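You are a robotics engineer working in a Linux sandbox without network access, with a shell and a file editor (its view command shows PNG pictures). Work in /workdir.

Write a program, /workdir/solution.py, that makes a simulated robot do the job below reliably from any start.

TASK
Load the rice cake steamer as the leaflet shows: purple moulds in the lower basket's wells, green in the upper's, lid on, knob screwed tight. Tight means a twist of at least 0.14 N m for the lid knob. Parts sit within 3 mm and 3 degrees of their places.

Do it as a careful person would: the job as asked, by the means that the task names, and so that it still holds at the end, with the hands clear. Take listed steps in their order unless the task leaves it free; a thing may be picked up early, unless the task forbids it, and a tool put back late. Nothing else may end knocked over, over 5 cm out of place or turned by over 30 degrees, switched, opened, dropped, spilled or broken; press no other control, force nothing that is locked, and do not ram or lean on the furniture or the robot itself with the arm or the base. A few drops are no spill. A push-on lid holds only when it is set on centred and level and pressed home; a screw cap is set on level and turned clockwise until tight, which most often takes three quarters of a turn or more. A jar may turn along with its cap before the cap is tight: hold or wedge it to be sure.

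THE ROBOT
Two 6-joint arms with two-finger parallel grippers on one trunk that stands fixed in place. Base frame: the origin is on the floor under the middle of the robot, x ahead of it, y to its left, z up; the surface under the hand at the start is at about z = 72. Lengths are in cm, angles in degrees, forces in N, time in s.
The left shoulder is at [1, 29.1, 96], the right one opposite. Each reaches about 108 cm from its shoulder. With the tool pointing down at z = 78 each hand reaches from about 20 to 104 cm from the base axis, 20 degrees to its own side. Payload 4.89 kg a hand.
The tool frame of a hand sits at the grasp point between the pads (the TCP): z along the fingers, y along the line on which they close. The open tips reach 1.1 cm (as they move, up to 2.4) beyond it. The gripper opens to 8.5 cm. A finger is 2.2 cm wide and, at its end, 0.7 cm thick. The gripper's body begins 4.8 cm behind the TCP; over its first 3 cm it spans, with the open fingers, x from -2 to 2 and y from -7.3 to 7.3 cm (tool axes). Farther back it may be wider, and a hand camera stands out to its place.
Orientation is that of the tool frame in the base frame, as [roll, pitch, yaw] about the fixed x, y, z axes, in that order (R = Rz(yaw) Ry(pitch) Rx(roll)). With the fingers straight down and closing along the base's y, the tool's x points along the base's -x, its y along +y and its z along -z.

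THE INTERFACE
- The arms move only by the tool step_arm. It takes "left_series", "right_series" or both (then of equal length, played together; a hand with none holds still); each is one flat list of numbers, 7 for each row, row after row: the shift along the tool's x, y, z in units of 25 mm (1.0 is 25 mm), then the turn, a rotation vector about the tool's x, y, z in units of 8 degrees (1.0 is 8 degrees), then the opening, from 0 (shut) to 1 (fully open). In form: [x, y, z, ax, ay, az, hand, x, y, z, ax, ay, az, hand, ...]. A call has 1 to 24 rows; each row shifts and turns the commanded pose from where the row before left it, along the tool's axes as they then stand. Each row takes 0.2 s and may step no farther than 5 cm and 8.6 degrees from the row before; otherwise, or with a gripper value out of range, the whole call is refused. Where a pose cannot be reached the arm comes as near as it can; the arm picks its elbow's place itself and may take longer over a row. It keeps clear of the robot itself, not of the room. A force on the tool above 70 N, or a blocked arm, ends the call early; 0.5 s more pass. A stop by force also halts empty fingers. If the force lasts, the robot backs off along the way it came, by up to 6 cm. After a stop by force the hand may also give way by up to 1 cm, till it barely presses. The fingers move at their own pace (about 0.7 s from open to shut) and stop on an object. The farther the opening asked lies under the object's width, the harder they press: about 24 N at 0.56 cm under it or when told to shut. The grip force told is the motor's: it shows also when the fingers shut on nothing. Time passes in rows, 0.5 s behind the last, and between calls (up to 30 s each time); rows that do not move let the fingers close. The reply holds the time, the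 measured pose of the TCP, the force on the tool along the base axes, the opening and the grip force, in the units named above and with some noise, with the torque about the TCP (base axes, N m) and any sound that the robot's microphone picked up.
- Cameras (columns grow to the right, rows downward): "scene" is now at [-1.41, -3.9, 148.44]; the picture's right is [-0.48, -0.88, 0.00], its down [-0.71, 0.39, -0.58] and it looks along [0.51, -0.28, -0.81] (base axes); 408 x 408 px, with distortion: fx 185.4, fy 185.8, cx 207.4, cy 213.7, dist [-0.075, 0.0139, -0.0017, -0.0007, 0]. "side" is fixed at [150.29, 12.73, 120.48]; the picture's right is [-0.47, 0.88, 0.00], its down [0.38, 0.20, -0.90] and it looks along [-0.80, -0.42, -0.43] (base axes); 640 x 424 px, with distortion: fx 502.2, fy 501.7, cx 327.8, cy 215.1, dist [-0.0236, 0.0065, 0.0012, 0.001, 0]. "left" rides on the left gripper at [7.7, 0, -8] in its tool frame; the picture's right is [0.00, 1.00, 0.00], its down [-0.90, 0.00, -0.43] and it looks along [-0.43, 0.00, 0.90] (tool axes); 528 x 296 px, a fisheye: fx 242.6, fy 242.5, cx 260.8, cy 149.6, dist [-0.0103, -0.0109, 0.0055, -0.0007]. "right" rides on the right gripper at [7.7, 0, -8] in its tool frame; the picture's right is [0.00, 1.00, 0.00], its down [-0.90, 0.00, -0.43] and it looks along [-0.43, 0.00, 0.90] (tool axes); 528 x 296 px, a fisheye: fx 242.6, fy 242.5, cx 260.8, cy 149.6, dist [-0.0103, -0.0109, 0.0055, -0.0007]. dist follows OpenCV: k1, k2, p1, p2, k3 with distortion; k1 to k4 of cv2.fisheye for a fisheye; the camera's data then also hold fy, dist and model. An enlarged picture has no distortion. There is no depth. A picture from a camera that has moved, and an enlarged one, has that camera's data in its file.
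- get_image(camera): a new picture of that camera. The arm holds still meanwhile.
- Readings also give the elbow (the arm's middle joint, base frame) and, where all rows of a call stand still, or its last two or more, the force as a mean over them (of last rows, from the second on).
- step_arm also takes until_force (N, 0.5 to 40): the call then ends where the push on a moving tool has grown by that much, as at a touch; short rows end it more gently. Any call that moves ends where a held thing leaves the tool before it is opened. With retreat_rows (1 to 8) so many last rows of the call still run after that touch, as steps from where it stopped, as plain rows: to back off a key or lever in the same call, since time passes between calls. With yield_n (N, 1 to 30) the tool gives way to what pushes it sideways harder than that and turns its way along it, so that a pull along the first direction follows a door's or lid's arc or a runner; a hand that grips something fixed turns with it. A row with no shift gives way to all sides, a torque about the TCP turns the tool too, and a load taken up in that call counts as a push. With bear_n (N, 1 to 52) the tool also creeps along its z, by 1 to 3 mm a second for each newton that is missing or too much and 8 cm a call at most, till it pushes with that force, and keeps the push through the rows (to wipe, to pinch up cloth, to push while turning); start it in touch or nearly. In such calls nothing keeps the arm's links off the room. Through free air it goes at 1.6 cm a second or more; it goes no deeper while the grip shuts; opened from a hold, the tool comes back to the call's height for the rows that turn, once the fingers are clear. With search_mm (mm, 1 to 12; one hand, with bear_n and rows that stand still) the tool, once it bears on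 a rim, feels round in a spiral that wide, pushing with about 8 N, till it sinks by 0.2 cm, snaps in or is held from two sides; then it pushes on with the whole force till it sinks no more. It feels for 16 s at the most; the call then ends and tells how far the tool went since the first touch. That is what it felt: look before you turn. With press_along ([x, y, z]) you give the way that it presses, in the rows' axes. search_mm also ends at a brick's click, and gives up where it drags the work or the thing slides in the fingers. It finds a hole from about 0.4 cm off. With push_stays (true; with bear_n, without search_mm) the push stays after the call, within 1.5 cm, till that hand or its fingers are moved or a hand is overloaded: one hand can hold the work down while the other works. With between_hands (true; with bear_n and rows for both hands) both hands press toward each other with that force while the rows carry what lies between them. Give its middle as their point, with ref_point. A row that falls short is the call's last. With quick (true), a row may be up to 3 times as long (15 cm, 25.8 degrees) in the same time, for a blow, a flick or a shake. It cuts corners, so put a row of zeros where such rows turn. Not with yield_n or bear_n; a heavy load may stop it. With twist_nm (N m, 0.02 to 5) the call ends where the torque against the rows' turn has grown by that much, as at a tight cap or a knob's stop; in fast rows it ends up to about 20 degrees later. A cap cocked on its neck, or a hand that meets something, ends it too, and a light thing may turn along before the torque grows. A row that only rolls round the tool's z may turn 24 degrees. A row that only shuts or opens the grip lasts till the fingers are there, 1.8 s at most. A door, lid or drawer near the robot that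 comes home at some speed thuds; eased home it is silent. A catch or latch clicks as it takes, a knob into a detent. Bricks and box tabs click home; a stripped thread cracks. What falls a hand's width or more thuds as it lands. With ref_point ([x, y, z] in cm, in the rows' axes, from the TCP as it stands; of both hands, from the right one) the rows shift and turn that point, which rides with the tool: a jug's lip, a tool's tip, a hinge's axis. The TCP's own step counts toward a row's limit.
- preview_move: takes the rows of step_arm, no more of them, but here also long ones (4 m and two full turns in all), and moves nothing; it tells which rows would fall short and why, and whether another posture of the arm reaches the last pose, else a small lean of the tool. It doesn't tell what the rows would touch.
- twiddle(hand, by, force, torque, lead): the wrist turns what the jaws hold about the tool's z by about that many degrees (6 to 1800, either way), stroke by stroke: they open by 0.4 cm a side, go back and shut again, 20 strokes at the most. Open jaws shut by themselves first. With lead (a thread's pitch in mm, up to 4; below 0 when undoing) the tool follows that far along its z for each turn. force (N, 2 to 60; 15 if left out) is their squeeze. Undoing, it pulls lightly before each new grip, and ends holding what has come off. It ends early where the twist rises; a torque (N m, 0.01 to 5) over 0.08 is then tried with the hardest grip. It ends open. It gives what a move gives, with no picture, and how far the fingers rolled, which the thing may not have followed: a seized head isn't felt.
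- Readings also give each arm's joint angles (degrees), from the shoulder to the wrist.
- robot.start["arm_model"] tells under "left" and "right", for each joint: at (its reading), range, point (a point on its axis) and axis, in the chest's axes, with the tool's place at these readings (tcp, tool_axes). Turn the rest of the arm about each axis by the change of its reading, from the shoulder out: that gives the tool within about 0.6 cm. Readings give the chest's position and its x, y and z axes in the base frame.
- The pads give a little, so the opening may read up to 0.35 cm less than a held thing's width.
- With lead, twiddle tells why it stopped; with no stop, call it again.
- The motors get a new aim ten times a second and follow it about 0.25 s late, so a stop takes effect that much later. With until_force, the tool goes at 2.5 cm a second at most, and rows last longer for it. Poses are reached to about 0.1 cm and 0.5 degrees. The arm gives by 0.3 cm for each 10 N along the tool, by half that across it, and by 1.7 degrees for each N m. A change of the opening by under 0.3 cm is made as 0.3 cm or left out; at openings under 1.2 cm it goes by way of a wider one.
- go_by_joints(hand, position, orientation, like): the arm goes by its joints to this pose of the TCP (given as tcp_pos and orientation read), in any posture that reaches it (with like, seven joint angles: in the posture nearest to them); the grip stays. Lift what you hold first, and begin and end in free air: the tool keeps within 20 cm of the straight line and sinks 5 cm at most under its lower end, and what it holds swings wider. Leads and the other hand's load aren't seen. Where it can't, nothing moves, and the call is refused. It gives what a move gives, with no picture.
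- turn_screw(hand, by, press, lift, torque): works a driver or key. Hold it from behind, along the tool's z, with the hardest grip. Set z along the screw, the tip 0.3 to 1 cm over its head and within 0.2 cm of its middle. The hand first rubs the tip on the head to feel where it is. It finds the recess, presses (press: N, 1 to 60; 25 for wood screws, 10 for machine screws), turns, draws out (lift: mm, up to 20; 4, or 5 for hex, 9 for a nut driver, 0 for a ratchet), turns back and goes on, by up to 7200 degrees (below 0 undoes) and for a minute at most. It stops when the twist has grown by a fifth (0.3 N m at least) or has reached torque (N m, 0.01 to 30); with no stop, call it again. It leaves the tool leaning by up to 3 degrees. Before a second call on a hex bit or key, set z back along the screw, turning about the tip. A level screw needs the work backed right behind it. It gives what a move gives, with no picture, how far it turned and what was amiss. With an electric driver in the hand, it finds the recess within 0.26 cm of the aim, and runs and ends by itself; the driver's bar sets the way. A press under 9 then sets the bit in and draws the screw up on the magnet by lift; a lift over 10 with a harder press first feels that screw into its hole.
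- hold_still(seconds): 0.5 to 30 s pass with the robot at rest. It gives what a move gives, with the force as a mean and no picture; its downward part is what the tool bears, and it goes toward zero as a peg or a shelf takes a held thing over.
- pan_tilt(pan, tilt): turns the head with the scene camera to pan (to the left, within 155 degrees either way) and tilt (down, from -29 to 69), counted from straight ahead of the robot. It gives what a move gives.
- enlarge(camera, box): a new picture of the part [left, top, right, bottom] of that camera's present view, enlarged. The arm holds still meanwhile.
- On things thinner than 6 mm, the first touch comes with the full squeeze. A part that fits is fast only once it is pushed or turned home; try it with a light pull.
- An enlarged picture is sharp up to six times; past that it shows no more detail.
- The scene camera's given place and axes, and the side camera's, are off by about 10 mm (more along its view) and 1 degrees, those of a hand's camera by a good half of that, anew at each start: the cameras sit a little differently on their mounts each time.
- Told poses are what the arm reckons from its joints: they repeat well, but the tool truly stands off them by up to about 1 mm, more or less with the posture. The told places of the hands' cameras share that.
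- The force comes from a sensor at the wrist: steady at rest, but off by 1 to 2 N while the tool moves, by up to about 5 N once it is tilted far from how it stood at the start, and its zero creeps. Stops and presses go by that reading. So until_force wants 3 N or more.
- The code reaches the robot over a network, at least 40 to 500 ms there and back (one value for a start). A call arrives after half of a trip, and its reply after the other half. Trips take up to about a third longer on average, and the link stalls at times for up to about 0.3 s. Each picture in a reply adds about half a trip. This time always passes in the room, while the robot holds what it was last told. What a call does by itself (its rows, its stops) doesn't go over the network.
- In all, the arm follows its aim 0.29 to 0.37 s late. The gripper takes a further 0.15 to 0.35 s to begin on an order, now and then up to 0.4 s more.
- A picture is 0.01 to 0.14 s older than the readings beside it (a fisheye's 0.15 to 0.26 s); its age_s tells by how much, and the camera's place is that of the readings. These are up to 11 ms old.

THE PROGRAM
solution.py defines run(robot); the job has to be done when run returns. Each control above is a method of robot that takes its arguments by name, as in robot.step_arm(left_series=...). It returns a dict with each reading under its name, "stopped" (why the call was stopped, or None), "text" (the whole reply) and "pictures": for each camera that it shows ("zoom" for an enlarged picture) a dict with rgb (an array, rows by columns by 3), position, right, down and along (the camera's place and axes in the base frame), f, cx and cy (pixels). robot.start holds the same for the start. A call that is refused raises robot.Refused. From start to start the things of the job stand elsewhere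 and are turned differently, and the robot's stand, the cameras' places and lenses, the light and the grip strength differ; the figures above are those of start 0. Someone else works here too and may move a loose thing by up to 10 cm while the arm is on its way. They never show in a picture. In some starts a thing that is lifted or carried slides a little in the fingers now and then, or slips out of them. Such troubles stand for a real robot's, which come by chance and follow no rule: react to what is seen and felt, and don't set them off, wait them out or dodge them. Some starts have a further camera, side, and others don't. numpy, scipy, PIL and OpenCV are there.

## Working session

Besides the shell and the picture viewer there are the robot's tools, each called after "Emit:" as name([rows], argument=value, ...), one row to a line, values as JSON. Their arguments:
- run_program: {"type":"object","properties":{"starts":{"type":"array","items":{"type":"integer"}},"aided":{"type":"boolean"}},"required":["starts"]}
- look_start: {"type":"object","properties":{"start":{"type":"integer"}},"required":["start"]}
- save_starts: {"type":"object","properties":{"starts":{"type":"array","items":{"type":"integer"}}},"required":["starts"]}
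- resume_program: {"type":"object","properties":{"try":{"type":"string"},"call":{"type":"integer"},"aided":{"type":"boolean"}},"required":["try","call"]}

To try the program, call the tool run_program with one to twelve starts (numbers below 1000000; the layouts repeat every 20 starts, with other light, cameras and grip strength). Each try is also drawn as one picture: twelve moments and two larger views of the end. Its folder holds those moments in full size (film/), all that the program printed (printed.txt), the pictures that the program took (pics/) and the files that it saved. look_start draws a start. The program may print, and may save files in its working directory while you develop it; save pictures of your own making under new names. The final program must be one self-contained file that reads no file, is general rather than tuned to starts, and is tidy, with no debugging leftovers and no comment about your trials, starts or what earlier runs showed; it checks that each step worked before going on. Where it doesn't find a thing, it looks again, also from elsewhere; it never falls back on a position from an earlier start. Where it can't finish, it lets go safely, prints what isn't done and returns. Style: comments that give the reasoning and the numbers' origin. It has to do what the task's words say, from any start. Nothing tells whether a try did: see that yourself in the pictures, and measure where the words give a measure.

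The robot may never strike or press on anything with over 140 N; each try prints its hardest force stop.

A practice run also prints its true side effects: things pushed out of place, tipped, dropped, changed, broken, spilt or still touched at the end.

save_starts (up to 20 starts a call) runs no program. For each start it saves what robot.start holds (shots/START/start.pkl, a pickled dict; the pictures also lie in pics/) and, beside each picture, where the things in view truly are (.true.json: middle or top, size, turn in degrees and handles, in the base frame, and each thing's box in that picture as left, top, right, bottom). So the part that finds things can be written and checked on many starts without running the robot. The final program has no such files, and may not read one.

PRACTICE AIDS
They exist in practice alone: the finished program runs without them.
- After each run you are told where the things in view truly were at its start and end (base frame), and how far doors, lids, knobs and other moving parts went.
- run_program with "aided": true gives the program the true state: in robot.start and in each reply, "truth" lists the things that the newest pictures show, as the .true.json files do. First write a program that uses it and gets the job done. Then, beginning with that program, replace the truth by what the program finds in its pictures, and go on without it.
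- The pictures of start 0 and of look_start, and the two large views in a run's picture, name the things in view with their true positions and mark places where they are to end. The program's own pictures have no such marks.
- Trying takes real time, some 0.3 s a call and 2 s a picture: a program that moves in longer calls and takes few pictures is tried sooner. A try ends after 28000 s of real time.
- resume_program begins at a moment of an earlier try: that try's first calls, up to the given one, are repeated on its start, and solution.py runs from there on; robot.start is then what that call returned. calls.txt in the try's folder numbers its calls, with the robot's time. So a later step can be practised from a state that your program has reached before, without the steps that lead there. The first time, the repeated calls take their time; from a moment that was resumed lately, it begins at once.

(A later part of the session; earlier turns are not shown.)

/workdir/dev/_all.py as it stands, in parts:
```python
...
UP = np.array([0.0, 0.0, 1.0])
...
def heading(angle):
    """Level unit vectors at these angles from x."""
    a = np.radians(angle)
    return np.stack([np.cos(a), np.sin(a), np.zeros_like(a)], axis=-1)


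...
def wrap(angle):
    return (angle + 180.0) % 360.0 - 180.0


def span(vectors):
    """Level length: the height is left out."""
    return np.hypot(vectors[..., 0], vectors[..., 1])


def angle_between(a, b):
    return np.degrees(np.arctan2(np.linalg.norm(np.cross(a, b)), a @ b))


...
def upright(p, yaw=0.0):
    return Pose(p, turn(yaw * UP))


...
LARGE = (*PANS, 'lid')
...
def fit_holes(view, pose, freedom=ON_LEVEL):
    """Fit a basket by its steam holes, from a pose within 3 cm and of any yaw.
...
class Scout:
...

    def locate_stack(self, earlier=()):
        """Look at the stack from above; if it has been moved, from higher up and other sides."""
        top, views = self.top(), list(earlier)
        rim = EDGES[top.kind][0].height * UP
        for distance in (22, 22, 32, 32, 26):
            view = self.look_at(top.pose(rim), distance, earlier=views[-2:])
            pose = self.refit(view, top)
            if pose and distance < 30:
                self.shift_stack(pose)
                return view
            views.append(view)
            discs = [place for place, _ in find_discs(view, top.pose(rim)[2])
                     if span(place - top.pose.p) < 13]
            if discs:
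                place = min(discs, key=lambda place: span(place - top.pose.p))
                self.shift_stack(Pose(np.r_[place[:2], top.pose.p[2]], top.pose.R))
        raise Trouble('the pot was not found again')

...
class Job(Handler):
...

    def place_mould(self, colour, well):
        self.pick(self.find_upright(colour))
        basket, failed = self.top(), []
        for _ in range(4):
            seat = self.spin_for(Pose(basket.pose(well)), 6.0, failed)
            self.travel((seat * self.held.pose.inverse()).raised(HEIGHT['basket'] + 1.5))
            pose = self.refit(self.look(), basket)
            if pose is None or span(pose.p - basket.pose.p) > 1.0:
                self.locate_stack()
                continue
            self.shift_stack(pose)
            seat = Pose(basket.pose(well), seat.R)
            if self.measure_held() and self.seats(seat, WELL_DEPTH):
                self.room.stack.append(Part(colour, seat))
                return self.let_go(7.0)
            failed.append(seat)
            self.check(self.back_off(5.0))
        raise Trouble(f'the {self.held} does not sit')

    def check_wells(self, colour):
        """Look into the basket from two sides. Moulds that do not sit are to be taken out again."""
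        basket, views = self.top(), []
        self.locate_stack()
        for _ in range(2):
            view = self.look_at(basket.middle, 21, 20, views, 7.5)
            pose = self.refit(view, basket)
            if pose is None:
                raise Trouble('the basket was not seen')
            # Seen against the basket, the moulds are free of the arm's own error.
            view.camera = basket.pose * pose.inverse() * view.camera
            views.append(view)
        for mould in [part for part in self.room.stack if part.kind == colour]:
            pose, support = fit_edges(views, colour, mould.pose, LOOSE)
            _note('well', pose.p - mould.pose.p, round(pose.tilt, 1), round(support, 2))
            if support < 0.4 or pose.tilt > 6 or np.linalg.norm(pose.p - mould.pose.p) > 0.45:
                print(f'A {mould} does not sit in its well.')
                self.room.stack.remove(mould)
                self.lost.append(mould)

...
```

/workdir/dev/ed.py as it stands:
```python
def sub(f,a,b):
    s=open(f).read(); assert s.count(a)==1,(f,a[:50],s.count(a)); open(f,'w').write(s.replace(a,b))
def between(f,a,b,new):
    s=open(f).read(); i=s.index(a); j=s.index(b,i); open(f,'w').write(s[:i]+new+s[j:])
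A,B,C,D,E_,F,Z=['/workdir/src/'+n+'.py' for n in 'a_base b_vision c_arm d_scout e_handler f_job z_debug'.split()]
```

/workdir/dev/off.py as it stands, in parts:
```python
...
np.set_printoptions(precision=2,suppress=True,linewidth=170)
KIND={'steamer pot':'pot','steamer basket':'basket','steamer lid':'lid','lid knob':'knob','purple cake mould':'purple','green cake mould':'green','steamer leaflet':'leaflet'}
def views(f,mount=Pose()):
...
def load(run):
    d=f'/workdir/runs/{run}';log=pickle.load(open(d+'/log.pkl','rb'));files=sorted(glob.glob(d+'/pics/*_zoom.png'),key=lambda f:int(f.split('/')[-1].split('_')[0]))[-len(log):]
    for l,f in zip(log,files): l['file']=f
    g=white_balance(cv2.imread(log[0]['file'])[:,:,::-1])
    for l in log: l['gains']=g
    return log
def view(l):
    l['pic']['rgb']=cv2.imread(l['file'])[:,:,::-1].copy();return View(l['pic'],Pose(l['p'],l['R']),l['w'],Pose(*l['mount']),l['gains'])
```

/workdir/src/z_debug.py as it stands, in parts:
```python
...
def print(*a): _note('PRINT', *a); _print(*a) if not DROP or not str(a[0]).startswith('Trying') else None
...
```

```bash
cd /workdir; for s in 130 131 139; do echo == $s; grep -v -E "well |refit (pot|basket) err|held (purple|green)|picked (purple|green)|lowered" runs/030_start$s/notes.txt | sed -e 's/np.float64//g; s/array//g; s/  */ /g' | cut -c1-210 | tail -42; done
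```

```text
== 130
[21 t40] survey [-0.48 -0.1 0.4 ] [ 0.38 -0.34 0.1 ] 72.05 bbgggggklppppp [ 72.98 -44.24 72.05]
[32 t66] picked basket [ 99.52 -34.99 72.05] err [0.02 0.11 0.05] tilt 0.0/0 yaw 0.1 [-0.03 -8.3 4.31] 0.1 0.39
[35 t70] DROPPED basket 6 11 0 [ 82.12 -33.62 80.74]
[37 t73] PRINT Trying again: the basket slipped from the fingers.
[50 t95] refine basket [ 85.69 -28.72 72.05] 0 -> [ 87.62 -30.25 77.53] 0.1 1.98
[50 t95] tracked basket [ 82.16 -33.61 88.14] -> [(([ 87.63, -30.25, 79.93]), 'err [-0.07 0.05 0.13] tilt 0.1/0 yaw 0.1')] 14
[56 t105] picked basket [ 87.62 -30.25 77.53] err [-0.07 0.05 0.13] tilt 0.1/0 yaw 0.1 [-0.06 8.3 4.3 ] 0.0 0.39
[58 t108] DROPPED basket 1 6 0 [ 82.31 -30.99 79.95]
[60 t111] PRINT Trying again: the basket slipped from the fingers.
[73 t131] refine basket [ 82.49 -30.22 72.05] 0 -> [ 82.3 -30.87 77.54] 0.1 1.43
[73 t131] tracked basket [ 82.36 -30.91 87.31] -> [(([ 82.31, -30.87, 79.94]), 'err [-0.09 0.13 0.14] tilt 0.1/0 yaw -0.1')] 14
[80 t143] picked basket [ 82.3 -30.87 77.54] err [-0.09 0.13 0.14] tilt 0.1/0 yaw -0.1 [-0.02 -8.3 4.39] 0.2 0.39
[82 t145] held basket True [-0.02 -8.26 4.63] 0.8 err [ 0.01 0.09 -0.04] tilt 0.8/1 yaw -0.1
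[87 t152] held basket True [-0. -8.24 4.66] 0.7 err [-0.01 0.1 -0.07] tilt 0.3/0 yaw -0.1
[91 t159] PRINT Trying again: the basket does not sit.
[93 t163] PRINT Trying again: the arm stopped (it fell short of its aim).
[94 t164] PRINT Trying again: the arm stopped (it fell short of its aim).
[96 t167] PRINT Trying again: the arm stopped (it fell short of its aim).
[97 t169] PRINT Trying again: the arm stopped (it fell short of its aim).
[99 t172] PRINT Trying again: the arm stopped (it fell short of its aim).
[100 t173] PRINT Trying again: the arm stopped (it fell short of its aim).
[102 t177] PRINT Stopped: the arm stopped (it fell short of its aim). Not done: the lower basket, the purple moulds, the upper basket, the green moulds, the lid, the knob.
== 131
[80 t184] PRINT Trying again: the basket slipped from the fingers.
[84 t190] tracked basket [ 72.08 -32.68 87.34] -> [(([ 74.42, -32.9 , 80.07]), 'err [ 0.02 -0.1 0.17] tilt 19.2/19 yaw 0.1')] 14
[90 t202] picked basket [ 75.21 -32.95 77.8 ] err [ 0.02 -0.1 0.17] tilt 19.2/19 yaw 0.1 [-0.06 8.3 4.27] 0.2 0.4
[106 t236] refine basket [ 92.54 -34.88 72.09] 0 -> [ 92.91 -34.11 72.21] 0.1 2.15
[106 t236] tracked basket [ 92.88 -34.17 74.68] -> [(([ 92.9 , -34.12, 74.49]), 'err [ 0. -0.02 0.09] tilt 0.0/0 yaw -0.3')] 14
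[117 t259] picked basket [ 92.91 -34.15 72.09] err [ 0.01 -0.05 0.09] tilt 0.0/0 yaw -0.4 [-0. -8.3 4.31] 0.2 0.4
[119 t262] held basket True [ 0.07 -8.26 4.41] 0.5 err [0.02 0.04 0.04] tilt 0.2/0 yaw -0.5
[216 t457] picked basket [ 46.7 -35.36 72.09] err [-0. 0.04 0.09] tilt 0.0/0 yaw -0.6 [-0.04 8.3 4.33] 0.1 0.4
[218 t461] held basket True [0.04 8.24 4.52] 0.5 err [0.03 0.07 0.08] tilt 0.8/1 yaw -0.5
[310 t652] refit lid err [ 0.15 -0. 0.14] tilt 0.0/0
[312 t655] refit lid err [ 0.15 -0.02 0.14] tilt 0.0/0
[317 t666] picked lid [105.85 -19.22 72.09] err [ 0.15 -0.02 0.14] tilt 0.0/0 [-2.57 0. 5.09] 27.9 0.56
[320 t673] DROPPED lid 10 13 0 [ 77.32 -30.77 89.09]
[322 t676] PRINT Trying again: the lid slipped from the fingers.
[326 t682] on stack [ 0.01 -0.06 -0.73] 0.8732394366197183
[334 t701] refine lid [ 89.23 -23.91 72.09] 0 -> [ 92.33 -21.91 74.49] 17.5 0.98
[334 t701] tracked lid [ 77.27 -30.72 96.06] -> [(([ 91.77, -22.06, 76.35]), 'err [-0.63 -0.26 2.45] tilt 17.5/163')] 2
[337 t711] PRINT Trying again: the lid was not felt where it was seen.
[349 t733] refine lid [ 92.74 -21.73 72.09] 0 -> [ 92.32 -21.91 74.54] 17.3 1.0
[349 t733] tracked lid [ 91.77 -22.06 76.35] -> [(([ 91.76, -22.04, 76.4 ]), 'err [-0.64 -0.24 2.5 ] tilt 17.3/163')] 2
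[352 t742] PRINT Trying again: the lid was not felt where it was seen.
[364 t766] refine lid [ 92.79 -21.86 72.09] 0 -> [ 92.32 -21.9 74.53] 17.3 1.0
[364 t766] tracked lid [ 91.76 -22.04 76.4 ] -> [(([ 91.76, -22.04, 76.39]), 'err [-0.64 -0.24 2.49] tilt 17.3/163')] 2
[367 t776] PRINT Trying again: the lid was not felt where it was seen.
[379 t798] refine lid [ 92.75 -21.81 72.09] 0 -> [ 92.34 -21.9 74.5 ] 17.4 1.0
[379 t798] tracked lid [ 91.76 -22.04 76.39] -> [(([ 91.77, -22.04, 76.37]), 'err [-0.63 -0.24 2.47] tilt 17.4/163')] 2
[382 t809] PRINT Trying again: the lid was not felt where it was seen.
[394 t831] refine lid [ 92.75 -21.75 72.09] 0 -> [ 92.34 -21.88 74.51] 17.4 1.0
[394 t831] tracked lid [ 91.77 -22.04 76.37] -> [(([ 91.77, -22.03, 76.37]), 'err [-0.63 -0.23 2.47] tilt 17.4/163')] 2
[397 t843] PRINT Trying again: the lid was not felt where it was seen.
[409 t865] refine lid [ 92.78 -21.79 72.09] 0 -> [ 92.32 -21.9 74.5 ] 17.5 1.0
[409 t865] tracked lid [ 91.77 -22.03 76.37] -> [(([ 91.75, -22.04, 76.36]), 'err [-0.65 -0.24 2.46] tilt 17.5/163')] 2
[412 t878] PRINT Trying again: the lid was not felt where it was seen.
[424 t900] refine lid [ 92.74 -21.83 72.09] 0 -> [ 92.33 -21.9 74.52] 17.3 1.0
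[424 t900] tracked lid [ 91.75 -22.04 76.36] -> [(([ 91.77, -22.04, 76.39]), 'err [-0.63 -0.24 2.49] tilt 17.3/163')] 2
[427 t913] PRINT Trying again: the lid was not felt where it was seen.
[439 t936] refine lid [ 92.7 -21.72 72.09] 0 -> [ 92.33 -21.89 74.52] 17.2 1.0
[439 t936] tracked lid [ 91.77 -22.04 76.39] -> [(([ 91.77, -22.02, 76.39]), 'err [-0.63 -0.22 2.49] tilt 17.2/163')] 2
[442 t945] PRINT Trying again: the lid was not felt where it was seen.
[454 t969] refine lid [ 92.76 -21.85 72.09] 0 -> [ 92.32 -21.9 74.5 ] 17.5 1.0
[454 t969] tracked lid [ 91.77 -22.02 76.39] -> [(([ 91.75, -22.04, 76.36]), 'err [-0.65 -0.24 2.46] tilt 17.5/163')] 2
[457 t979] PRINT Stopped: the lid was not felt where it was seen. Not done: the lid, the knob.
== 139
[21 t40] survey [-0.31 -0.04 0. ] [ 0.07 -0.04 0.05] 72.02 bbgggggklppppp [ 72.9 -44.57 72.02]
[32 t66] picked basket [ 95.16 -35.94 72.02] err [-0.04 -0.04 0.02] tilt 0.0/0 yaw -0.2 [-0.04 -8.3 4.32] 0.1 0.4
[35 t71] DROPPED basket 6 10 0 [ 79.01 -34.02 80.64]
[37 t74] PRINT Trying again: the basket slipped from the fingers.
[49 t92] refine basket [ 86.16 -35.54 72.02] 0 -> [ 85.14 -35.37 75.26] 24.4 1.76
[49 t92] tracked basket [ 79.02 -34.01 88.09] -> [(([ 86.08, -35.68, 77.44]), 'err [-0.02 0.02 0.04] tilt 24.4/24 yaw 0.2')] 14
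[56 t105] picked basket [ 85.14 -35.37 75.26] err [-0.02 0.02 0.04] tilt 24.4/24 yaw 0.2 [-0.01 8.3 4.3 ] 0.1 0.4
[72 t137] refine basket [ 93.53 -33.39 72.02] 0 -> [ 93.83 -33.39 72.09] 0.1 2.24
[72 t137] tracked basket [ 93.88 -33.33 74.51] -> [(([ 93.84, -33.39, 74.42]), 'err [-0.06 -0.09 0.02] tilt 0.0/0 yaw -0.3')] 14
[83 t155] picked basket [ 93.82 -33.42 72.02] err [-0.08 -0.12 0.02] tilt 0.0/0 yaw -0.3 [ 0.03 -8.3 4.26] 0.3 0.4
[86 t161] DROPPED basket 6 7 0 [ 71.97 -32.59 79.89]
[88 t164] PRINT Trying again: the basket slipped from the fingers.
[92 t169] tracked basket [ 71.96 -32.62 87.31] -> [(([ 72.59, -31.46, 79.84]), 'err [-5.51 1.54 0.04] tilt 0.3/0 yaw 59.4')] 14
[97 t178] PRINT Trying again: the fingers missed the basket.
[101 t183] tracked basket [ 72.59 -31.46 79.84] -> [(([ 73.78, -29.01, 79.82]), 'err [-4.32 3.99 0.02] tilt 0.1/0 yaw -60.5')] 14
[106 t192] PRINT Trying again: the fingers missed the basket.
[110 t198] tracked basket [ 73.78 -29.01 79.82] -> [(([ 72.61, -31.58, 79.88]), 'err [-5.49 1.42 0.08] tilt 0.4/0 yaw 59.5')] 14
[115 t206] PRINT Trying again: the fingers missed the basket.
[119 t212] tracked basket [ 72.61 -31.58 79.88] -> [(([ 72.6 , -29.49, 79.79]), 'err [-5.5 3.51 -0.01] tilt 0.1/0 yaw -120.5')] 14
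[124 t221] PRINT Trying again: the fingers missed the basket.
[128 t226] tracked basket [ 72.6 -29.49 79.79] -> [(([ 72.63, -31.46, 79.88]), 'err [-5.47 1.54 0.08] tilt 0.2/0 yaw 59.0')] 14
[133 t235] PRINT Trying again: the fingers missed the basket.
[137 t240] tracked basket [ 72.63 -31.46 79.88] -> [(([ 72.57, -29.47, 79.79]), 'err [-5.53 3.53 -0.01] tilt 0.1/0 yaw -120.5')] 14
[142 t249] PRINT Trying again: the fingers missed the basket.
[146 t254] tracked basket [ 72.57 -29.47 79.79] -> [(([ 73.75, -29.01, 79.83]), 'err [-4.35 3.99 0.03] tilt 0.1/0 yaw -60.5')] 14
[151 t263] PRINT Trying again: the fingers missed the basket.
[155 t269] tracked basket [ 73.75 -29.01 79.83] -> [(([ 72.64, -31.44, 79.88]), 'err [-5.56 1.56 0.08] tilt 0.4/0 yaw 59.6')] 14
[160 t278] PRINT Stopped: the fingers missed the basket. Not done: the lower basket, the purple moulds, the upper basket, the green moulds, the lid, the knob.
```

```bash
cd /workdir/dev; python3 - <<'EOF'
from off import *
# every sudden move of a thing that wasn't handled, over all aided runs
import os
for d in sorted(glob.glob('/workdir/runs/0[123]*_start*')):
    if not os.path.exists(d+'/log.pkl'): continue
    try: L=pickle.load(open(d+'/log.pkl','rb'))
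    except Exception: continue
    if not L or 'tag' not in L[0]: continue
    prev=None
    for a in L:
        if not a.get('truth'): continue
        for kind in ('steamer pot',):
            c=[t['centre'] for t in a['truth'] if t['name']==kind]
            if c:
                if prev is not None and np.linalg.norm(np.subtract(c[0],prev[0]))>1.0: print(d[-12:],kind,prev[0],'->',c[0],prev[1],prev[2],'|',a['n'],a['tag'])
                prev=(c[0],a['n'],a['tag'])
EOF
sed -n '20,36p;86,103p' ../runs/030_start130/calls.txt | tr '\n' ';'; grep -E "^\[(8[0-9]|9[0-9]) " ../runs/030_start130/notes.txt | cut -c1-170
```

```text
024_start129 steamer pot [72.0, -27.7, 74.7] -> [65.6, -34.3, 79.5] 328 pick/close_in | 335 place_cover/measure_held
024_start129 steamer pot [66.3, -34.2, 79.2] -> [69.0, -31.8, 74.7] 337 place_cover/measure_held | 349 find/track_down
030_start130 steamer pot [72.0, -32.7, 74.7] -> [79.7, -30.0, 74.7] 27 pick/close_in | 41 find/track_down
20 40.2 s step_arm;21 40.3 s enlarge;22 50.3 s step_arm;23 50.4 s enlarge;24 54.7 s step_arm;25 54.8 s enlarge;26 57.3 s step_arm;27 57.4 s enlarge;28 59.0 s step_arm;29 61.7 s step_arm;30 62.8 s step_arm;31 64.2 s step_arm;32 65.9 s step_arm;33 67.5 s step_arm;34 68.8 s step_arm;35 70.2 s step_arm;36 71.7 s step_arm;86 151.8 s step_arm;87 151.8 s enlarge;88 153.1 s step_arm;89 154.7 s step_arm;90 157.3 s step_arm;91 158.6 s step_arm;92 160.0 s step_arm;93 162.7 s step_arm;94 164.1 s step_arm;95 165.6 s step_arm;96 167.3 s step_arm;97 168.8 s step_arm;98 170.2 s step_arm;99 172.0 s step_arm;100 173.4 s step_arm;101 174.9 s step_arm;102 176.6 s step_arm;103 178.1 s step_arm;[80 t143] picked basket [ 82.3  -30.87  77.54] err [-0.09  0.13  0.14] tilt 0.1/0 yaw -0.1 [-0.02 -8.3   4.39] 0.2 0.39
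[82 t145] held basket True [-0.02 -8.26  4.63] 0.8 err [ 0.01  0.09 -0.04] tilt 0.8/1 yaw -0.1
[85 t150] lowered 0.48 [0.05 0.05 0.48] [ 0.4 -0.2 -0.7]
[87 t152] held basket True [-0.   -8.24  4.66] 0.7 err [-0.01  0.1  -0.07] tilt 0.3/0 yaw -0.1
[90 t157] lowered 0.43 [ 0.03 -0.02  0.43] [ 0.7 -1.4  0.4]
[91 t159] PRINT Trying again: the basket does not sit.
[93 t163] PRINT Trying again: the arm stopped (it fell short of its aim).
[94 t164] PRINT Trying again: the arm stopped (it fell short of its aim).
[96 t167] PRINT Trying again: the arm stopped (it fell short of its aim).
[97 t169] PRINT Trying again: the arm stopped (it fell short of its aim).
[99 t172] PRINT Trying again: the arm stopped (it fell short of its aim).
```

View /workdir/runs/030_start130/film.png

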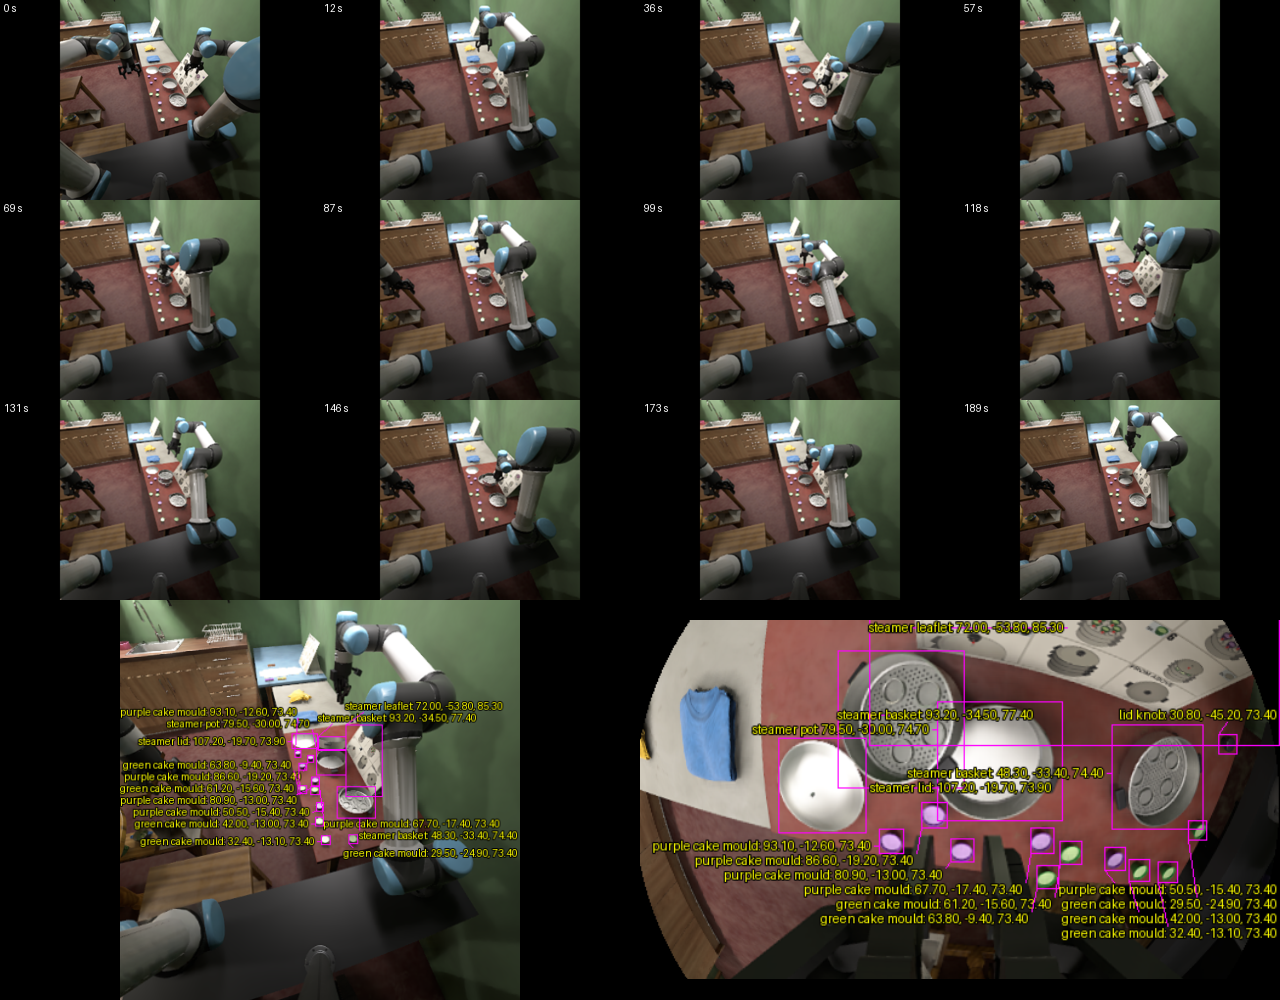

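```bash
cd /workdir; sed -n '1,300p' src/b_vision.py
```

```text
# ---------------------------------------------------------------------------------------------
# Pictures

CAMERA_PLACE = np.array([7.7, 0.0, -8.0])       # in the tool frame, from the robot's description
LAMP_TINT = np.array([0.01, 0.0, -0.07])        # of steel and paper in warm light: log(rgb / g)


def hand_blocks(opening):
    """Hulls round the pads and links of both fingers, in the tool frame, 2 mm too large."""
    y = opening / 2
    tip = 2.55 if opening < 6 else 1.9      # the fingers draw back as they open wide
    knuckle = box_corners((-1.5, 1.5), (y + 0.2, y + 2.0), (tip - 3.7,))
    elbow = box_corners((-2.1, 2.1), (0.6 * y, 0.6 * y + 4.0), (tip - 7.0,))
    blocks = [box_corners((-1.3, 1.3), (y - 0.15, y + 0.95), (tip - 2.2, tip)),
              box_corners((-1.3, 1.3), (y - 0.15, y + 1.6), (tip - 4.1, tip - 1.9)),
              np.vstack([knuckle, elbow]),
              np.vstack([elbow, box_corners((-2.1, 2.1), (0.5, 5.0), (-8.0,))])]
    return blocks + [block * (1, -1, 1) for block in blocks]


def camera_pose(picture):
    axes = np.column_stack([picture['right'], picture['down'], picture['along']])
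    return Pose(picture['position'], Rotation.from_matrix(axes).as_matrix())


def white_balance(rgb):
    """Gains that take out a camera's colour cast, from the nearly grey pixels of a picture."""
    pixels = cv2.GaussianBlur(rgb.astype(np.float32), (0, 0), 2).reshape(-1, 3)
    pixels = pixels[(pixels.min(axis=1) > 40) & (pixels.max(axis=1) < 235)]
    tints, cast = np.log(pixels / pixels[:, 1:2]), LAMP_TINT
    for width in (0.25, 0.15, 0.08):
        near = np.abs(tints - cast).max(axis=1) < width
        if near.sum() > 500:
            cast = np.median(tints[near], axis=0)
    return np.float32(np.exp(LAMP_TINT - cast))


class View:
    """An enlarged (pinhole) picture of the hand camera, with the cues that the fits work on."""

    def __init__(self, picture, tool, opening, mount, gains):
        self.told, self.tool = camera_pose(picture), tool
        self.focal, self.centre = picture['f'], np.array([picture['cx'], picture['cy']])
        self.remount(mount)
        # The 6 grey levels added keep the grain of deep shadows out of the ratios.
        r, g, b = cv2.split(cv2.GaussianBlur(picture['rgb'] * gains, (0, 0), 0.7) + 6)
        red, light = np.log(2 * r / (g + b)), np.log((r + g + b) / 3)
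        # Ratios hold in light and shade. The table has red = 0.5, and 0.35 where it shines; steel,
        # paper and black parts have 0.05.
        purple = (np.log(b / g) > 0.13) & (np.log(r / g) > 0.05) & (b > 0.8 * r)
        green = (np.log(g / b) > 0.2) & (np.log(g / r) > 0.03)
        grey = (red < 0.26) & ~purple & ~green
        self.cues = {'light': light, 'red': red, 'is thing': grey | purple | green, 'is grey': grey,
                     'is purple': purple, 'is green': green, 'black': -red - 0.5 * light}
        # Edges are found on sums of the channels, which blur evenly to both sides. Each colour's
        # batter is paler than its mould, most of all in the channel that the mould swallows.
        edges = {'steel': (g + b) / 2 - 0.55 * r, 'purple': b - g, 'green': g - r,
                 'purple batter': g - 0.6 * b, 'green batter': r - 0.6 * g,
                 'purple wall': b - g - 0.6 * r, 'green wall': g - 1.6 * r}
        self.cues.update({name: cue / 60 for name, cue in edges.items()})
        self.cues = {name: np.float32(cue) for name, cue in self.cues.items()}
        self.hidden = np.zeros(r.shape, np.uint8)
        for block in hand_blocks(opening):
            self.hide(tool(block))
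        self.fingers = self.hidden.copy()

    def remount(self, mount):
        """Apply the mount's error: a small pose in the tool frame that acts on the camera."""
        self.camera = self.tool * mount * self.tool.inverse() * self.told

    def hide(self, points, margin=0.0):
        """Leave out of all fits what lies behind the hull of these points."""
        points = (points[:, None] + margin * np.vstack([np.eye(3), -np.eye(3)])).reshape(-1, 3)
        outline = cv2.convexHull(np.int32(np.clip(self.pixels(points), -1e4, 1e4)))
        cv2.fillConvexPoly(self.hidden, outline, 1)

    def clear_lid(self, lid):
        """Let a hidden lid pass for bare table, so that a knob on it shows by being darker."""
        shown = np.zeros_like(self.hidden)
        cv2.fillConvexPoly(shown, cv2.convexHull(np.int32(self.pixels(lid.points))), 1)
        shown = (shown > self.fingers)
        size = int(5 * self.focal / np.linalg.norm(self.camera.p - lid.middle))     # 5 cm
        light = np.where(shown, self.cues['light'], 0).astype(np.float32)
        darker = cv2.morphologyEx(light, cv2.MORPH_BLACKHAT, np.ones((size, size)))
        self.hidden[shown], self.cues['is grey'][shown] = 0, darker[shown] > 0.45

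    def pixels(self, points):
        q = (points - self.camera.p) @ self.camera.R
        return self.focal * q[..., :2] / np.maximum(q[..., 2:], 0.1) + self.centre

    def trace_back(self, pixels, pose, height):
        """Where these pixels' rays meet the plane at a height in a pose's frame, in that frame."""
        eye = pose.inverse() * self.camera
        rays = np.insert((pixels - self.centre) / self.focal, 2, 1.0, axis=-1) @ eye.R.T
        return eye.p + rays * (height - eye.p[2]) / rays[..., 2:]

    def sample(self, cue, points):
        """A cue at a 2-D array of points; NaN where they are hidden or out of the picture."""
        uv = self.pixels(points).astype(np.float32)
        values = cv2.remap(self.cues[cue], uv, None, cv2.INTER_LINEAR,
                           borderMode=cv2.BORDER_REPLICATE)
        values[cv2.remap(self.hidden, uv, None, cv2.INTER_NEAREST, borderValue=1) > 0] = np.nan
        return values


def square_grid(half, step, height=0.0):
    """Points on a level square about the origin; rows run along y and columns along x."""
    ticks = np.arange(-half, half + step / 2, step)
    x, y = np.meshgrid(ticks, ticks)
    return np.stack([x, y, np.full_like(x, height)], axis=-1)


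def mean_under(image, kernel):
    """The mean of an image with NaNs under a kernel at each place, and the share that counted."""
    kernel = np.float32(kernel) / kernel.sum()
    total, share = (cv2.filter2D(np.float32(a), -1, kernel, borderType=cv2.BORDER_CONSTANT)
                    for a in (np.nan_to_num(image), np.isfinite(image)))
    return total / np.maximum(share, 1e-3), share


def peaks(score, least, width):
    """Row and column indices of the local maxima above `least`."""
    score = np.float32(score)
    return np.nonzero((score > least) & (score == cv2.dilate(score, np.ones((width, width)))))


# The ways in which a fit may move a pose, as rows of (shift, turn) of a size to be expected.
ON_LEVEL = np.diag([5.0, 5.0, 0, 0, 0, 0])[:2]
ANY_HEIGHT = np.diag([5.0, 5.0, 5.0, 0, 0, 0])[:3]
LOOSE = np.diag([5.0, 5.0, 5.0, 20.0, 20.0, 0])[:5]
DOWNWARD = np.diag([0.02, 0.02, 1.0, 0, 0, 0])[:3]


def adjust(pose, misfit, freedom, noise):
    """The pose near this one at which misfit(pose) is least; outliers count for little."""
    # Outliers are those of the misfit alone: the pull back to the guess is split into 100 small
    # terms, each of which stays in the loss's square range.
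    x = least_squares(lambda x: np.r_[misfit(pose.nudged(x @ freedom)) / noise, np.tile(x / 10, 100)],
                      np.zeros(len(freedom)), loss='cauchy', max_nfev=25).x
    return pose.nudged(x @ freedom)


def find_edge(view, edge, pose, reach):
    """Pixels of the sharpest step within `reach` of an edge, and how many places were tried."""
    outward = heading(np.arange(0, 360, 5.0))
    points = edge.radius * outward + edge.height * UP
    sight = pose.inverse()(view.camera.p) - points
    shown = np.ones(len(points), bool)
    for side, circles in ((-1, edge.inside), (1, edge.outside)):
        for radius, height in circles:
            passing = span(points + sight * (height - edge.height) / sight[:, 2:])
            shown &= side * (passing - radius) > -0.01
    steps = np.linspace(-reach, reach, 41)
    # Over a wide reach, a highlight on steel would be a sharper step than the rim.
    cue = 'is grey' if edge.cue == 'steel' and reach > 0.6 else edge.cue
    profiles = view.sample(cue, pose(points[:, None] + outward[:, None] * steps[:, None]))
    shown &= np.isfinite(profiles).all(axis=1)
    profiles = edge.sign * profiles[shown]
    slope = gaussian_filter1d(profiles, 2.0, axis=1, order=1, mode='nearest')
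    k = slope[:, 1:-1].argmax(axis=1) + 1
    before, at, after = (slope[np.arange(len(k)), k + i] for i in (-1, 0, 1))
    between = np.clip((after - before) / (2 * (2 * at - before - after) + 1e-9), -1, 1)
    found = points[shown] + outward[shown] * (steps[k] + between * reach / 20)[:, None]
    return view.pixels(pose(found[at > 0.005])), shown.sum()


def fit_edges(views, kind, pose, freedom=ON_LEVEL, reach=0.7):
    """Fit a round part's edges in some views. Gives its pose and the share of edge that agrees."""
    pixel = max(np.linalg.norm(view.camera.p - pose.p) / view.focal for view in views)
    # The knob's lobes stand 0.07 cm off its mean circle.
    noise = max(0.5 * pixel, 0.06 if kind == 'knob' else 0.025)
    for window in np.geomspace(reach, max(0.17, 2.5 * pixel), 4):
        found = [(view, edge, *find_edge(view, edge, pose, window))
                 for view in views for edge in EDGES[kind]]

        def misfit(trial):
            return np.concatenate([span(view.trace_back(pixels, trial, edge.height)) - edge.radius
                                   for view, edge, pixels, _ in found])

        if len(misfit(pose)) < 15:
            return pose, 0.0
        pose = adjust(pose, misfit, freedom, max(noise, window / 6))
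    # Less than half of a circle in view counts as disagreeing.
    tried = max(sum(entry[3] for entry in found), 36)
    return pose, np.sum(np.abs(misfit(pose)) < 2 * noise) / tried


def dark_dots(view, pose):
    """Pixels of the round dark dots of a steam hole's size (0.3 cm) about a basket's floor."""
    step = 0.05
    grid = square_grid(10.0, step, FLOOR)
    patch = view.sample('light', pose(grid))
    shown = cv2.erode(np.uint8(np.isfinite(patch)), np.ones((11, 11))) > 0
    patch = np.nan_to_num(patch)
    dots = cv2.GaussianBlur(patch, (0, 0), 0.24 / step) - cv2.GaussianBlur(patch, (0, 0), 0.1 / step)
    at = peaks(dots * shown, 0.02, 9)
    dy, dx = np.gradient(dots)
    dyy, dxy, dxx = np.gradient(dy, axis=0)[at], np.gradient(dy, axis=1)[at], np.gradient(dx, axis=1)[at]
    det = dxx * dyy - dxy ** 2
    round_ones = det > 0.18 * (dxx + dyy) ** 2      # 0.25 for a circle, 0 along a line
    shift = np.column_stack([dxy * dy[at] - dyy * dx[at], dxy * dx[at] - dxx * dy[at], 0 * det])
    points = grid[at][round_ones] + step * shift[round_ones] / det[round_ones, None]
    return view.pixels(pose(points))


def lock_grid(dots):
    """The yaw, scale and shift that bring most steam holes onto these dots of the floor's plane.

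    The dots' Fourier peaks give the scale, and the yaw up to the grid's 60 degrees. The five
    gaps at the wells break that symmetry, so a vote among the six yaws settles it.
    """
    yaws, scales = np.arange(0, 60, 1.0), np.arange(0.92, 1.08, 0.01)
    phases = heading(yaws[:, None] + (30, 90, 150)) @ dots.T * 2 * np.pi / ROW_PITCH
    strength = np.array([np.abs(np.exp(1j * phases / s).sum(axis=-1)).sum(axis=-1) for s in scales])
    i, j = np.unravel_index(strength.argmax(), strength.shape)
    choices = []
    for yaw in yaws[j] + 60 * np.arange(6):
        shifts = (dots[:, None] - scales[i] * HOLES @ turn(yaw * UP).T).reshape(-1, 3)[:, :2]
        shifts = shifts[span(shifts) < 3.0]
        if len(shifts):
            votes = cKDTree(shifts).query_ball_point(shifts, 0.2, return_length=True)
            choices.append((votes.max(), yaw, shifts[votes.argmax()]))
    _, yaw, shift = max(choices, key=lambda choice: choice[0], default=(0, 0.0, np.zeros(2)))
    return yaw, scales[i], np.r_[shift, 0]


def fit_holes(view, pose, freedom=ON_LEVEL):
    """Fit a basket by its steam holes, from a pose within 3 cm and of any yaw.

    Gives the pose, the holes that were found (basket frame) and their pixels. Chance alone
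    matches some 10 of them; a plain view shows over 100.
    """
    freedom = np.vstack([freedom, np.r_[0, 0, 0, 20 * UP]])
    tree = cKDTree(HOLES)
    for _ in range(2):      # again, since the vote is surer once height and tilt are right
        pixels = dark_dots(view, pose)
        if len(pixels) < 20:
            return pose, HOLES[:0], pixels[:0]
        yaw, scale, shift = lock_grid(view.trace_back(pixels, pose, FLOOR))
        pose = pose * upright(shift, yaw)
        if freedom[:, 2].any():      # a grid that looks too large is nearer than was thought
            pose.p += (view.camera.p - pose(FLOOR * UP)) * (1 - 1 / scale)
        for gate in (0.3, 0.2, 0.1):
            gap, index = tree.query(view.trace_back(pixels, pose, FLOOR))
            holes, seen = HOLES[index[gap < gate]], pixels[gap < gate]
            if len(holes) < 10:
                return pose, holes, seen
            pose = adjust(pose, lambda trial: (view.trace_back(seen, trial, FLOOR) - holes).ravel(),
                          freedom, gate / 3)
    return pose, holes, seen


def fit_mount(sightings, basket):
    """Find the camera mount's error from one basket's holes, seen with the hand turned many ways.

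    sightings holds (view, holes, pixels). Gives the mount, the basket's pose and the misfit of
    the worst view (cm).
    """
    # The mount is off by about 0.6 cm and 0.6 degrees; the table's height is known to 0.5 cm.
    spread = np.array([0.6, 0.6, 0.6, 0.6, 0.6, 0.6, 5.0, 5.0, 0.5, 10.0])
    camera = Pose(CAMERA_PLACE)

    def unpack(x):
        x = x * spread
        mount = camera * Pose().nudged(x[:6]) * camera.inverse()
        return mount, upright(np.r_[basket.p[:2], TABLE_GUESS] + x[6:9], basket.yaw + x[9])

    def misfits(x):
        mount, pose = unpack(x)
        for view, _, _ in sightings:
            view.remount(mount)
        return [view.trace_back(pixels, pose, FLOOR) - holes for view, holes, pixels in sightings]

    # The holes of one view share the arm's own error (0.05 cm), so they count as about ten.
    x = least_squares(lambda x: np.concatenate([m.ravel() / 0.05 * (10 / len(m)) ** 0.5
                                                for m in misfits(x)] + [x]), np.zeros(10)).x
    return *unpack(x), max(np.median(span(m)) for m in misfits(x))


FAMILY = {kind: f'is {kind}' if kind in COLOURS else 'is grey' for kind in PROFILE}
COMPASS = heading(np.arange(0, 360, 15))[:, :2]


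def find_patches(view, kind, distance):
    """Outlines (pixels) of the patches of a part's colour, at about this distance."""
    mask = np.uint8((view.cues[FAMILY[kind]] > 0) & (view.hidden == 0))
    # Specks and slivers are dropped; gaps from highlights are closed.
    size = int(view.focal / distance * (1.0 if kind in LARGE else 0.35)) | 1
    kernel = cv2.getStructuringElement(cv2.MORPH_ELLIPSE, (size, size))
    mask = cv2.morphologyEx(cv2.morphologyEx(mask, cv2.MORPH_CLOSE, np.ones((3, 3))),
                            cv2.MORPH_OPEN, kernel)
    return [line[:, 0] for line in cv2.findContours(mask, cv2.RETR_EXTERNAL, cv2.CHAIN_APPROX_NONE)[0]]


def fits_size(view, outline, kind, middle):
    """Could this patch be a part at that place? Of steel on edge, only a sliver may show."""
    across = 2 * RADIUS[kind] * view.focal / view.camera.inverse()(middle)[2]
    short, long = sorted(np.array(cv2.minAreaRect(outline)[1]) / across)
```

```bash
cd /workdir/dev; python3 - <<'EOF'
from ed import *
sub(B,'''        shifts = shifts[span(shifts) < 3.0]
        if len(shifts):
            votes = cKDTree(shifts).query_ball_point(shifts, 0.2, return_length=True)
''','''        shifts = shifts[span(shifts) < 11.0]
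        if len(shifts):     # where few holes show, the votes may tie: the smaller shift wins
            votes = cKDTree(shifts).query_ball_point(shifts, 0.2, return_length=True) - span(shifts)
''')
sub(B,"from a pose within 3 cm and of any yaw","from a pose within 10 cm and of any yaw")
EOF
cat > t32.py <<'EOF'
from off import *
import time
from multiprocessing import Pool
def one(run):
    out=[];L=load(run);rng=np.random.default_rng(0)
    for l in L[10:]:
        if not l['truth'] or not any(k in l['tag'] for k in ('locate_stack','place_mould','check_wells','close_in','place_cover')): continue
        cam=np.array(l['pic']['position']);al=np.array(l['pic']['along'])
        T=[t for t in l['truth'] if 'basket' in t['name']]
        if not T or any('lid' in t['name'] and 'knob' not in t['name'] and t['centre'][2]>80 for t in l['truth']): continue
        if l['held'] and l['held'][0] in LARGE: continue
        T.sort(key=lambda t:angle_between(np.array(t['centre'])-cam,al)-t['centre'][2]*2);t=T[0]
        if angle_between(np.array(t['centre'])-cam,al)>25 or (l['tag'].endswith('close_in') and t['centre'][2]>76): continue
        v=view(l);true=upright(np.array(t['centre'])-2.4*UP,t['yaw'])
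        for off in (0.3,rng.uniform(3,10)):
            g=upright(true.p+off*heading(rng.uniform(0,360)),true.yaw+3);t0=time.time()
            p,h,_=fit_holes(v,g)
            out.append((run,l['n'],l['tag'],round(off,1),len(h),round(float(span(p.p-true.p)),2),round(float(wrap(p.yaw-true.yaw)),1),time.time()-t0))
    return out
R=sum(Pool(8).map(one,[d.split('/')[-1] for d in sorted(glob.glob('/workdir/runs/023_*'))[:8]]),[])
for near in (True,False):
    S=[r for r in R if (r[3]<1)==near];bad=[r for r in S if r[4]>=30 and (r[5]>.4 or abs(r[6])>3)];miss=[r for r in S if r[4]<30]
    print(near,len(S),'wrong',len(bad),'missed',len(miss),'time',np.mean([r[7] for r in S]),'min holes',sorted(r[4] for r in S)[:8])
    for r in bad[:12]: print('  ',r[:7])
EOF
nproc; time python3 t32.py
```

```text
2
True 256 wrong 0 missed 75 time 1.2856882838532329 min holes [0, 0, 0, 0, 0, 0, 0, 0]
False 256 wrong 2 missed 77 time 1.0743732694536448 min holes [0, 0, 0, 0, 0, 0, 0, 0]
   ('023_start100', 208, 'persist/place_mould', 9.6, 41, 6.89, -120.1)
   ('023_start101', 232, 'persist/place_mould', 6.1, 37, 6.69, -180.0)
real	1m21.507s
user	2m40.845s
sys	0m0.738s
```

```bash
cd /workdir/dev; sed -i 's/Pool(8)/Pool(2)/; s/\[:8\]\]),\[\])/[:4]]),[])/' t32.py; cat >> t32.py <<'EOF'
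    print([(r[0][-3:],r[1],r[2][-12:],r[4]) for r in miss][:40])
EOF
time python3 t32.py
```

```text
True 128 wrong 0 missed 39 time 0.3007351867854595 min holes [0, 0, 0, 0, 0, 0, 0, 0]
[('100', 49, 'measure_held', 0), ('100', 64, 'measure_held', 19), ('100', 79, 'measure_held', 20), ('100', 94, 'measure_held', 29), ('100', 109, 'measure_held', 18), ('100', 149, 'measure_held', 0), ('100', 164, 'measure_held', 19), ('100', 179, 'measure_held', 20), ('100', 194, 'measure_held', 29), ('100', 209, 'measure_held', 16), ('101', 66, 'measure_held', 0), ('101', 81, 'measure_held', 0), ('101', 96, 'measure_held', 16), ('101', 111, 'measure_held', 0), ('101', 126, 'measure_held', 0), ('101', 188, 'measure_held', 0), ('101', 203, 'measure_held', 0), ('101', 218, 'measure_held', 0), ('101', 233, 'measure_held', 0), ('101', 248, 'measure_held', 15), ('102', 65, 'measure_held', 0), ('102', 80, 'measure_held', 0), ('102', 95, 'measure_held', 17), ('102', 110, 'measure_held', 0), ('102', 174, 'measure_held', 29), ('102', 189, 'measure_held', 0), ('102', 204, 'measure_held', 0), ('102', 219, 'measure_held', 0), ('102', 235, 'measure_held', 0), ('103', 49, 'measure_held', 26), ('103', 64, 'measure_held', 18), ('103', 79, 'measure_held', 24), ('103', 94, 'measure_held', 24), ('103', 109, 'measure_held', 17), ('103', 170, 'measure_held', 25), ('103', 185, 'measure_held', 22), ('103', 200, 'measure_held', 23), ('103', 215, 'measure_held', 20), ('103', 231, 'measure_held', 0)]
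False 128 wrong 2 missed 40 time 0.25703548081219196 min holes [0, 0, 0, 0, 0, 0, 0, 0]
   ('023_start100', 208, 'persist/place_mould', 9.6, 41, 6.89, -120.1)
   ('023_start101', 232, 'persist/place_mould', 6.1, 37, 6.69, -180.0)
[('100', 49, 'measure_held', 0), ('100', 64, 'measure_held', 0), ('100', 79, 'measure_held', 20), ('100', 94, 'measure_held', 0), ('100', 109, 'measure_held', 0), ('100', 149, 'measure_held', 0), ('100', 164, 'measure_held', 0), ('100', 179, 'measure_held', 20), ('100', 194, 'measure_held', 28), ('100', 209, 'measure_held', 15), ('101', 66, 'measure_held', 0), ('101', 81, 'measure_held', 0), ('101', 96, 'measure_held', 15), ('101', 111, 'measure_held', 0), ('101', 126, 'measure_held', 0), ('101', 188, 'measure_held', 0), ('101', 203, 'measure_held', 0), ('101', 218, 'measure_held', 0), ('101', 233, 'measure_held', 0), ('101', 248, 'measure_held', 16), ('102', 50, 'measure_held', 27), ('102', 65, 'measure_held', 0), ('102', 80, 'measure_held', 0), ('102', 95, 'measure_held', 0), ('102', 110, 'measure_held', 0), ('102', 174, 'measure_held', 29), ('102', 189, 'measure_held', 0), ('102', 204, 'measure_held', 0), ('102', 219, 'measure_held', 0), ('102', 235, 'measure_held', 0), ('103', 49, 'measure_held', 0), ('103', 64, 'measure_held', 0), ('103', 79, 'measure_held', 24), ('103', 94, 'measure_held', 0), ('103', 109, 'measure_held', 0), ('103', 170, 'measure_held', 25), ('103', 185, 'measure_held', 0), ('103', 200, 'measure_held', 23), ('103', 215, 'measure_held', 0), ('103', 231, 'measure_held', 0)]
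real	0m37.235s
user	1m13.152s
sys	0m0.251s
```

```bash
cd /workdir; for d in runs/0*_start*; do [ -f $d/notes.txt ] || continue; a=$(grep -c "slipped from" $d/notes.txt); b=$(grep -c DROPPED $d/notes.txt); if [ $a -gt $b ]; then echo "$d $a $b: $(grep -E 'slipped from|DROPPED' $d/notes.txt | sed 's/PRINT Trying again: the//; s/slipped from the fingers//' | cut -c1-32 | tr '\n' ' ' | cut -c1-260)"; fi; done; ls -d runs/0*_start* | while read d; do [ -f $d/notes.txt ] && grep -q "picked knob" $d/notes.txt && echo $d; done | wc -l; grep -l "has shifted" runs/*/notes.txt | wc -l
```

```text
runs/019_start3 1 0: [250 t480]  knob  
runs/020_start2 1 0: [343 t635]  lid . 
runs/020_start3 1 0: [332 t606]  knob . 
runs/021_start12 1 0: [287 t505]  knob . 
runs/021_start3 1 0: [195 t365]  basket . 
runs/023_start111 1 0: [278 t489]  knob . 
runs/024_start121 7 4: [265 t570]  lid . [286 t611]  lid . [308 t654]  lid . [332 t698] DROPPED lid 1 7 0 [ 7 [334 t702]  lid . [360 t756] DROPPED lid 4 7 0 [ 7 [362 t759]  lid . [431 t907] DROPPED knob 23 35 0  [433 t911]  knob . [457 t961] DROPPED knob 13 22 0  [459 t965]  knob . 
runs/026_start122 5 4: [257 t446] DROPPED lid 6 7 0 [ 7 [259 t449]  lid . [309 t534]  lid . [360 t617] DROPPED knob 16 16 0  [362 t620]  knob . [594 t1054] DROPPED knob 25 30 0 [596 t1057]  knob . [847 t1511] DROPPED knob 13 18 0 [849 t1514]  knob . 
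runs/030_start134 5 4: [35 t72] DROPPED basket 9 11 0 [ [37 t75]  basket . [49 t93] DROPPED basket 1 3 0 [  [51 t96]  basket . [160 t268]  basket . [293 t491] DROPPED lid 8 14 0 [  [295 t494]  lid . [367 t606] DROPPED knob 4 16 0 [ [369 t608]  knob . 
runs/030_start138 5 4: [32 t78]  basket . [58 t130] DROPPED basket 4 8 0 [ [60 t133]  basket . [110 t237] DROPPED basket 2 9 0  [112 t240]  basket . [362 t741] DROPPED lid 7 9 0 [ 8 [364 t745]  lid . [413 t838] DROPPED knob 13 37 0  [415 t842]  knob . 
47
0
```

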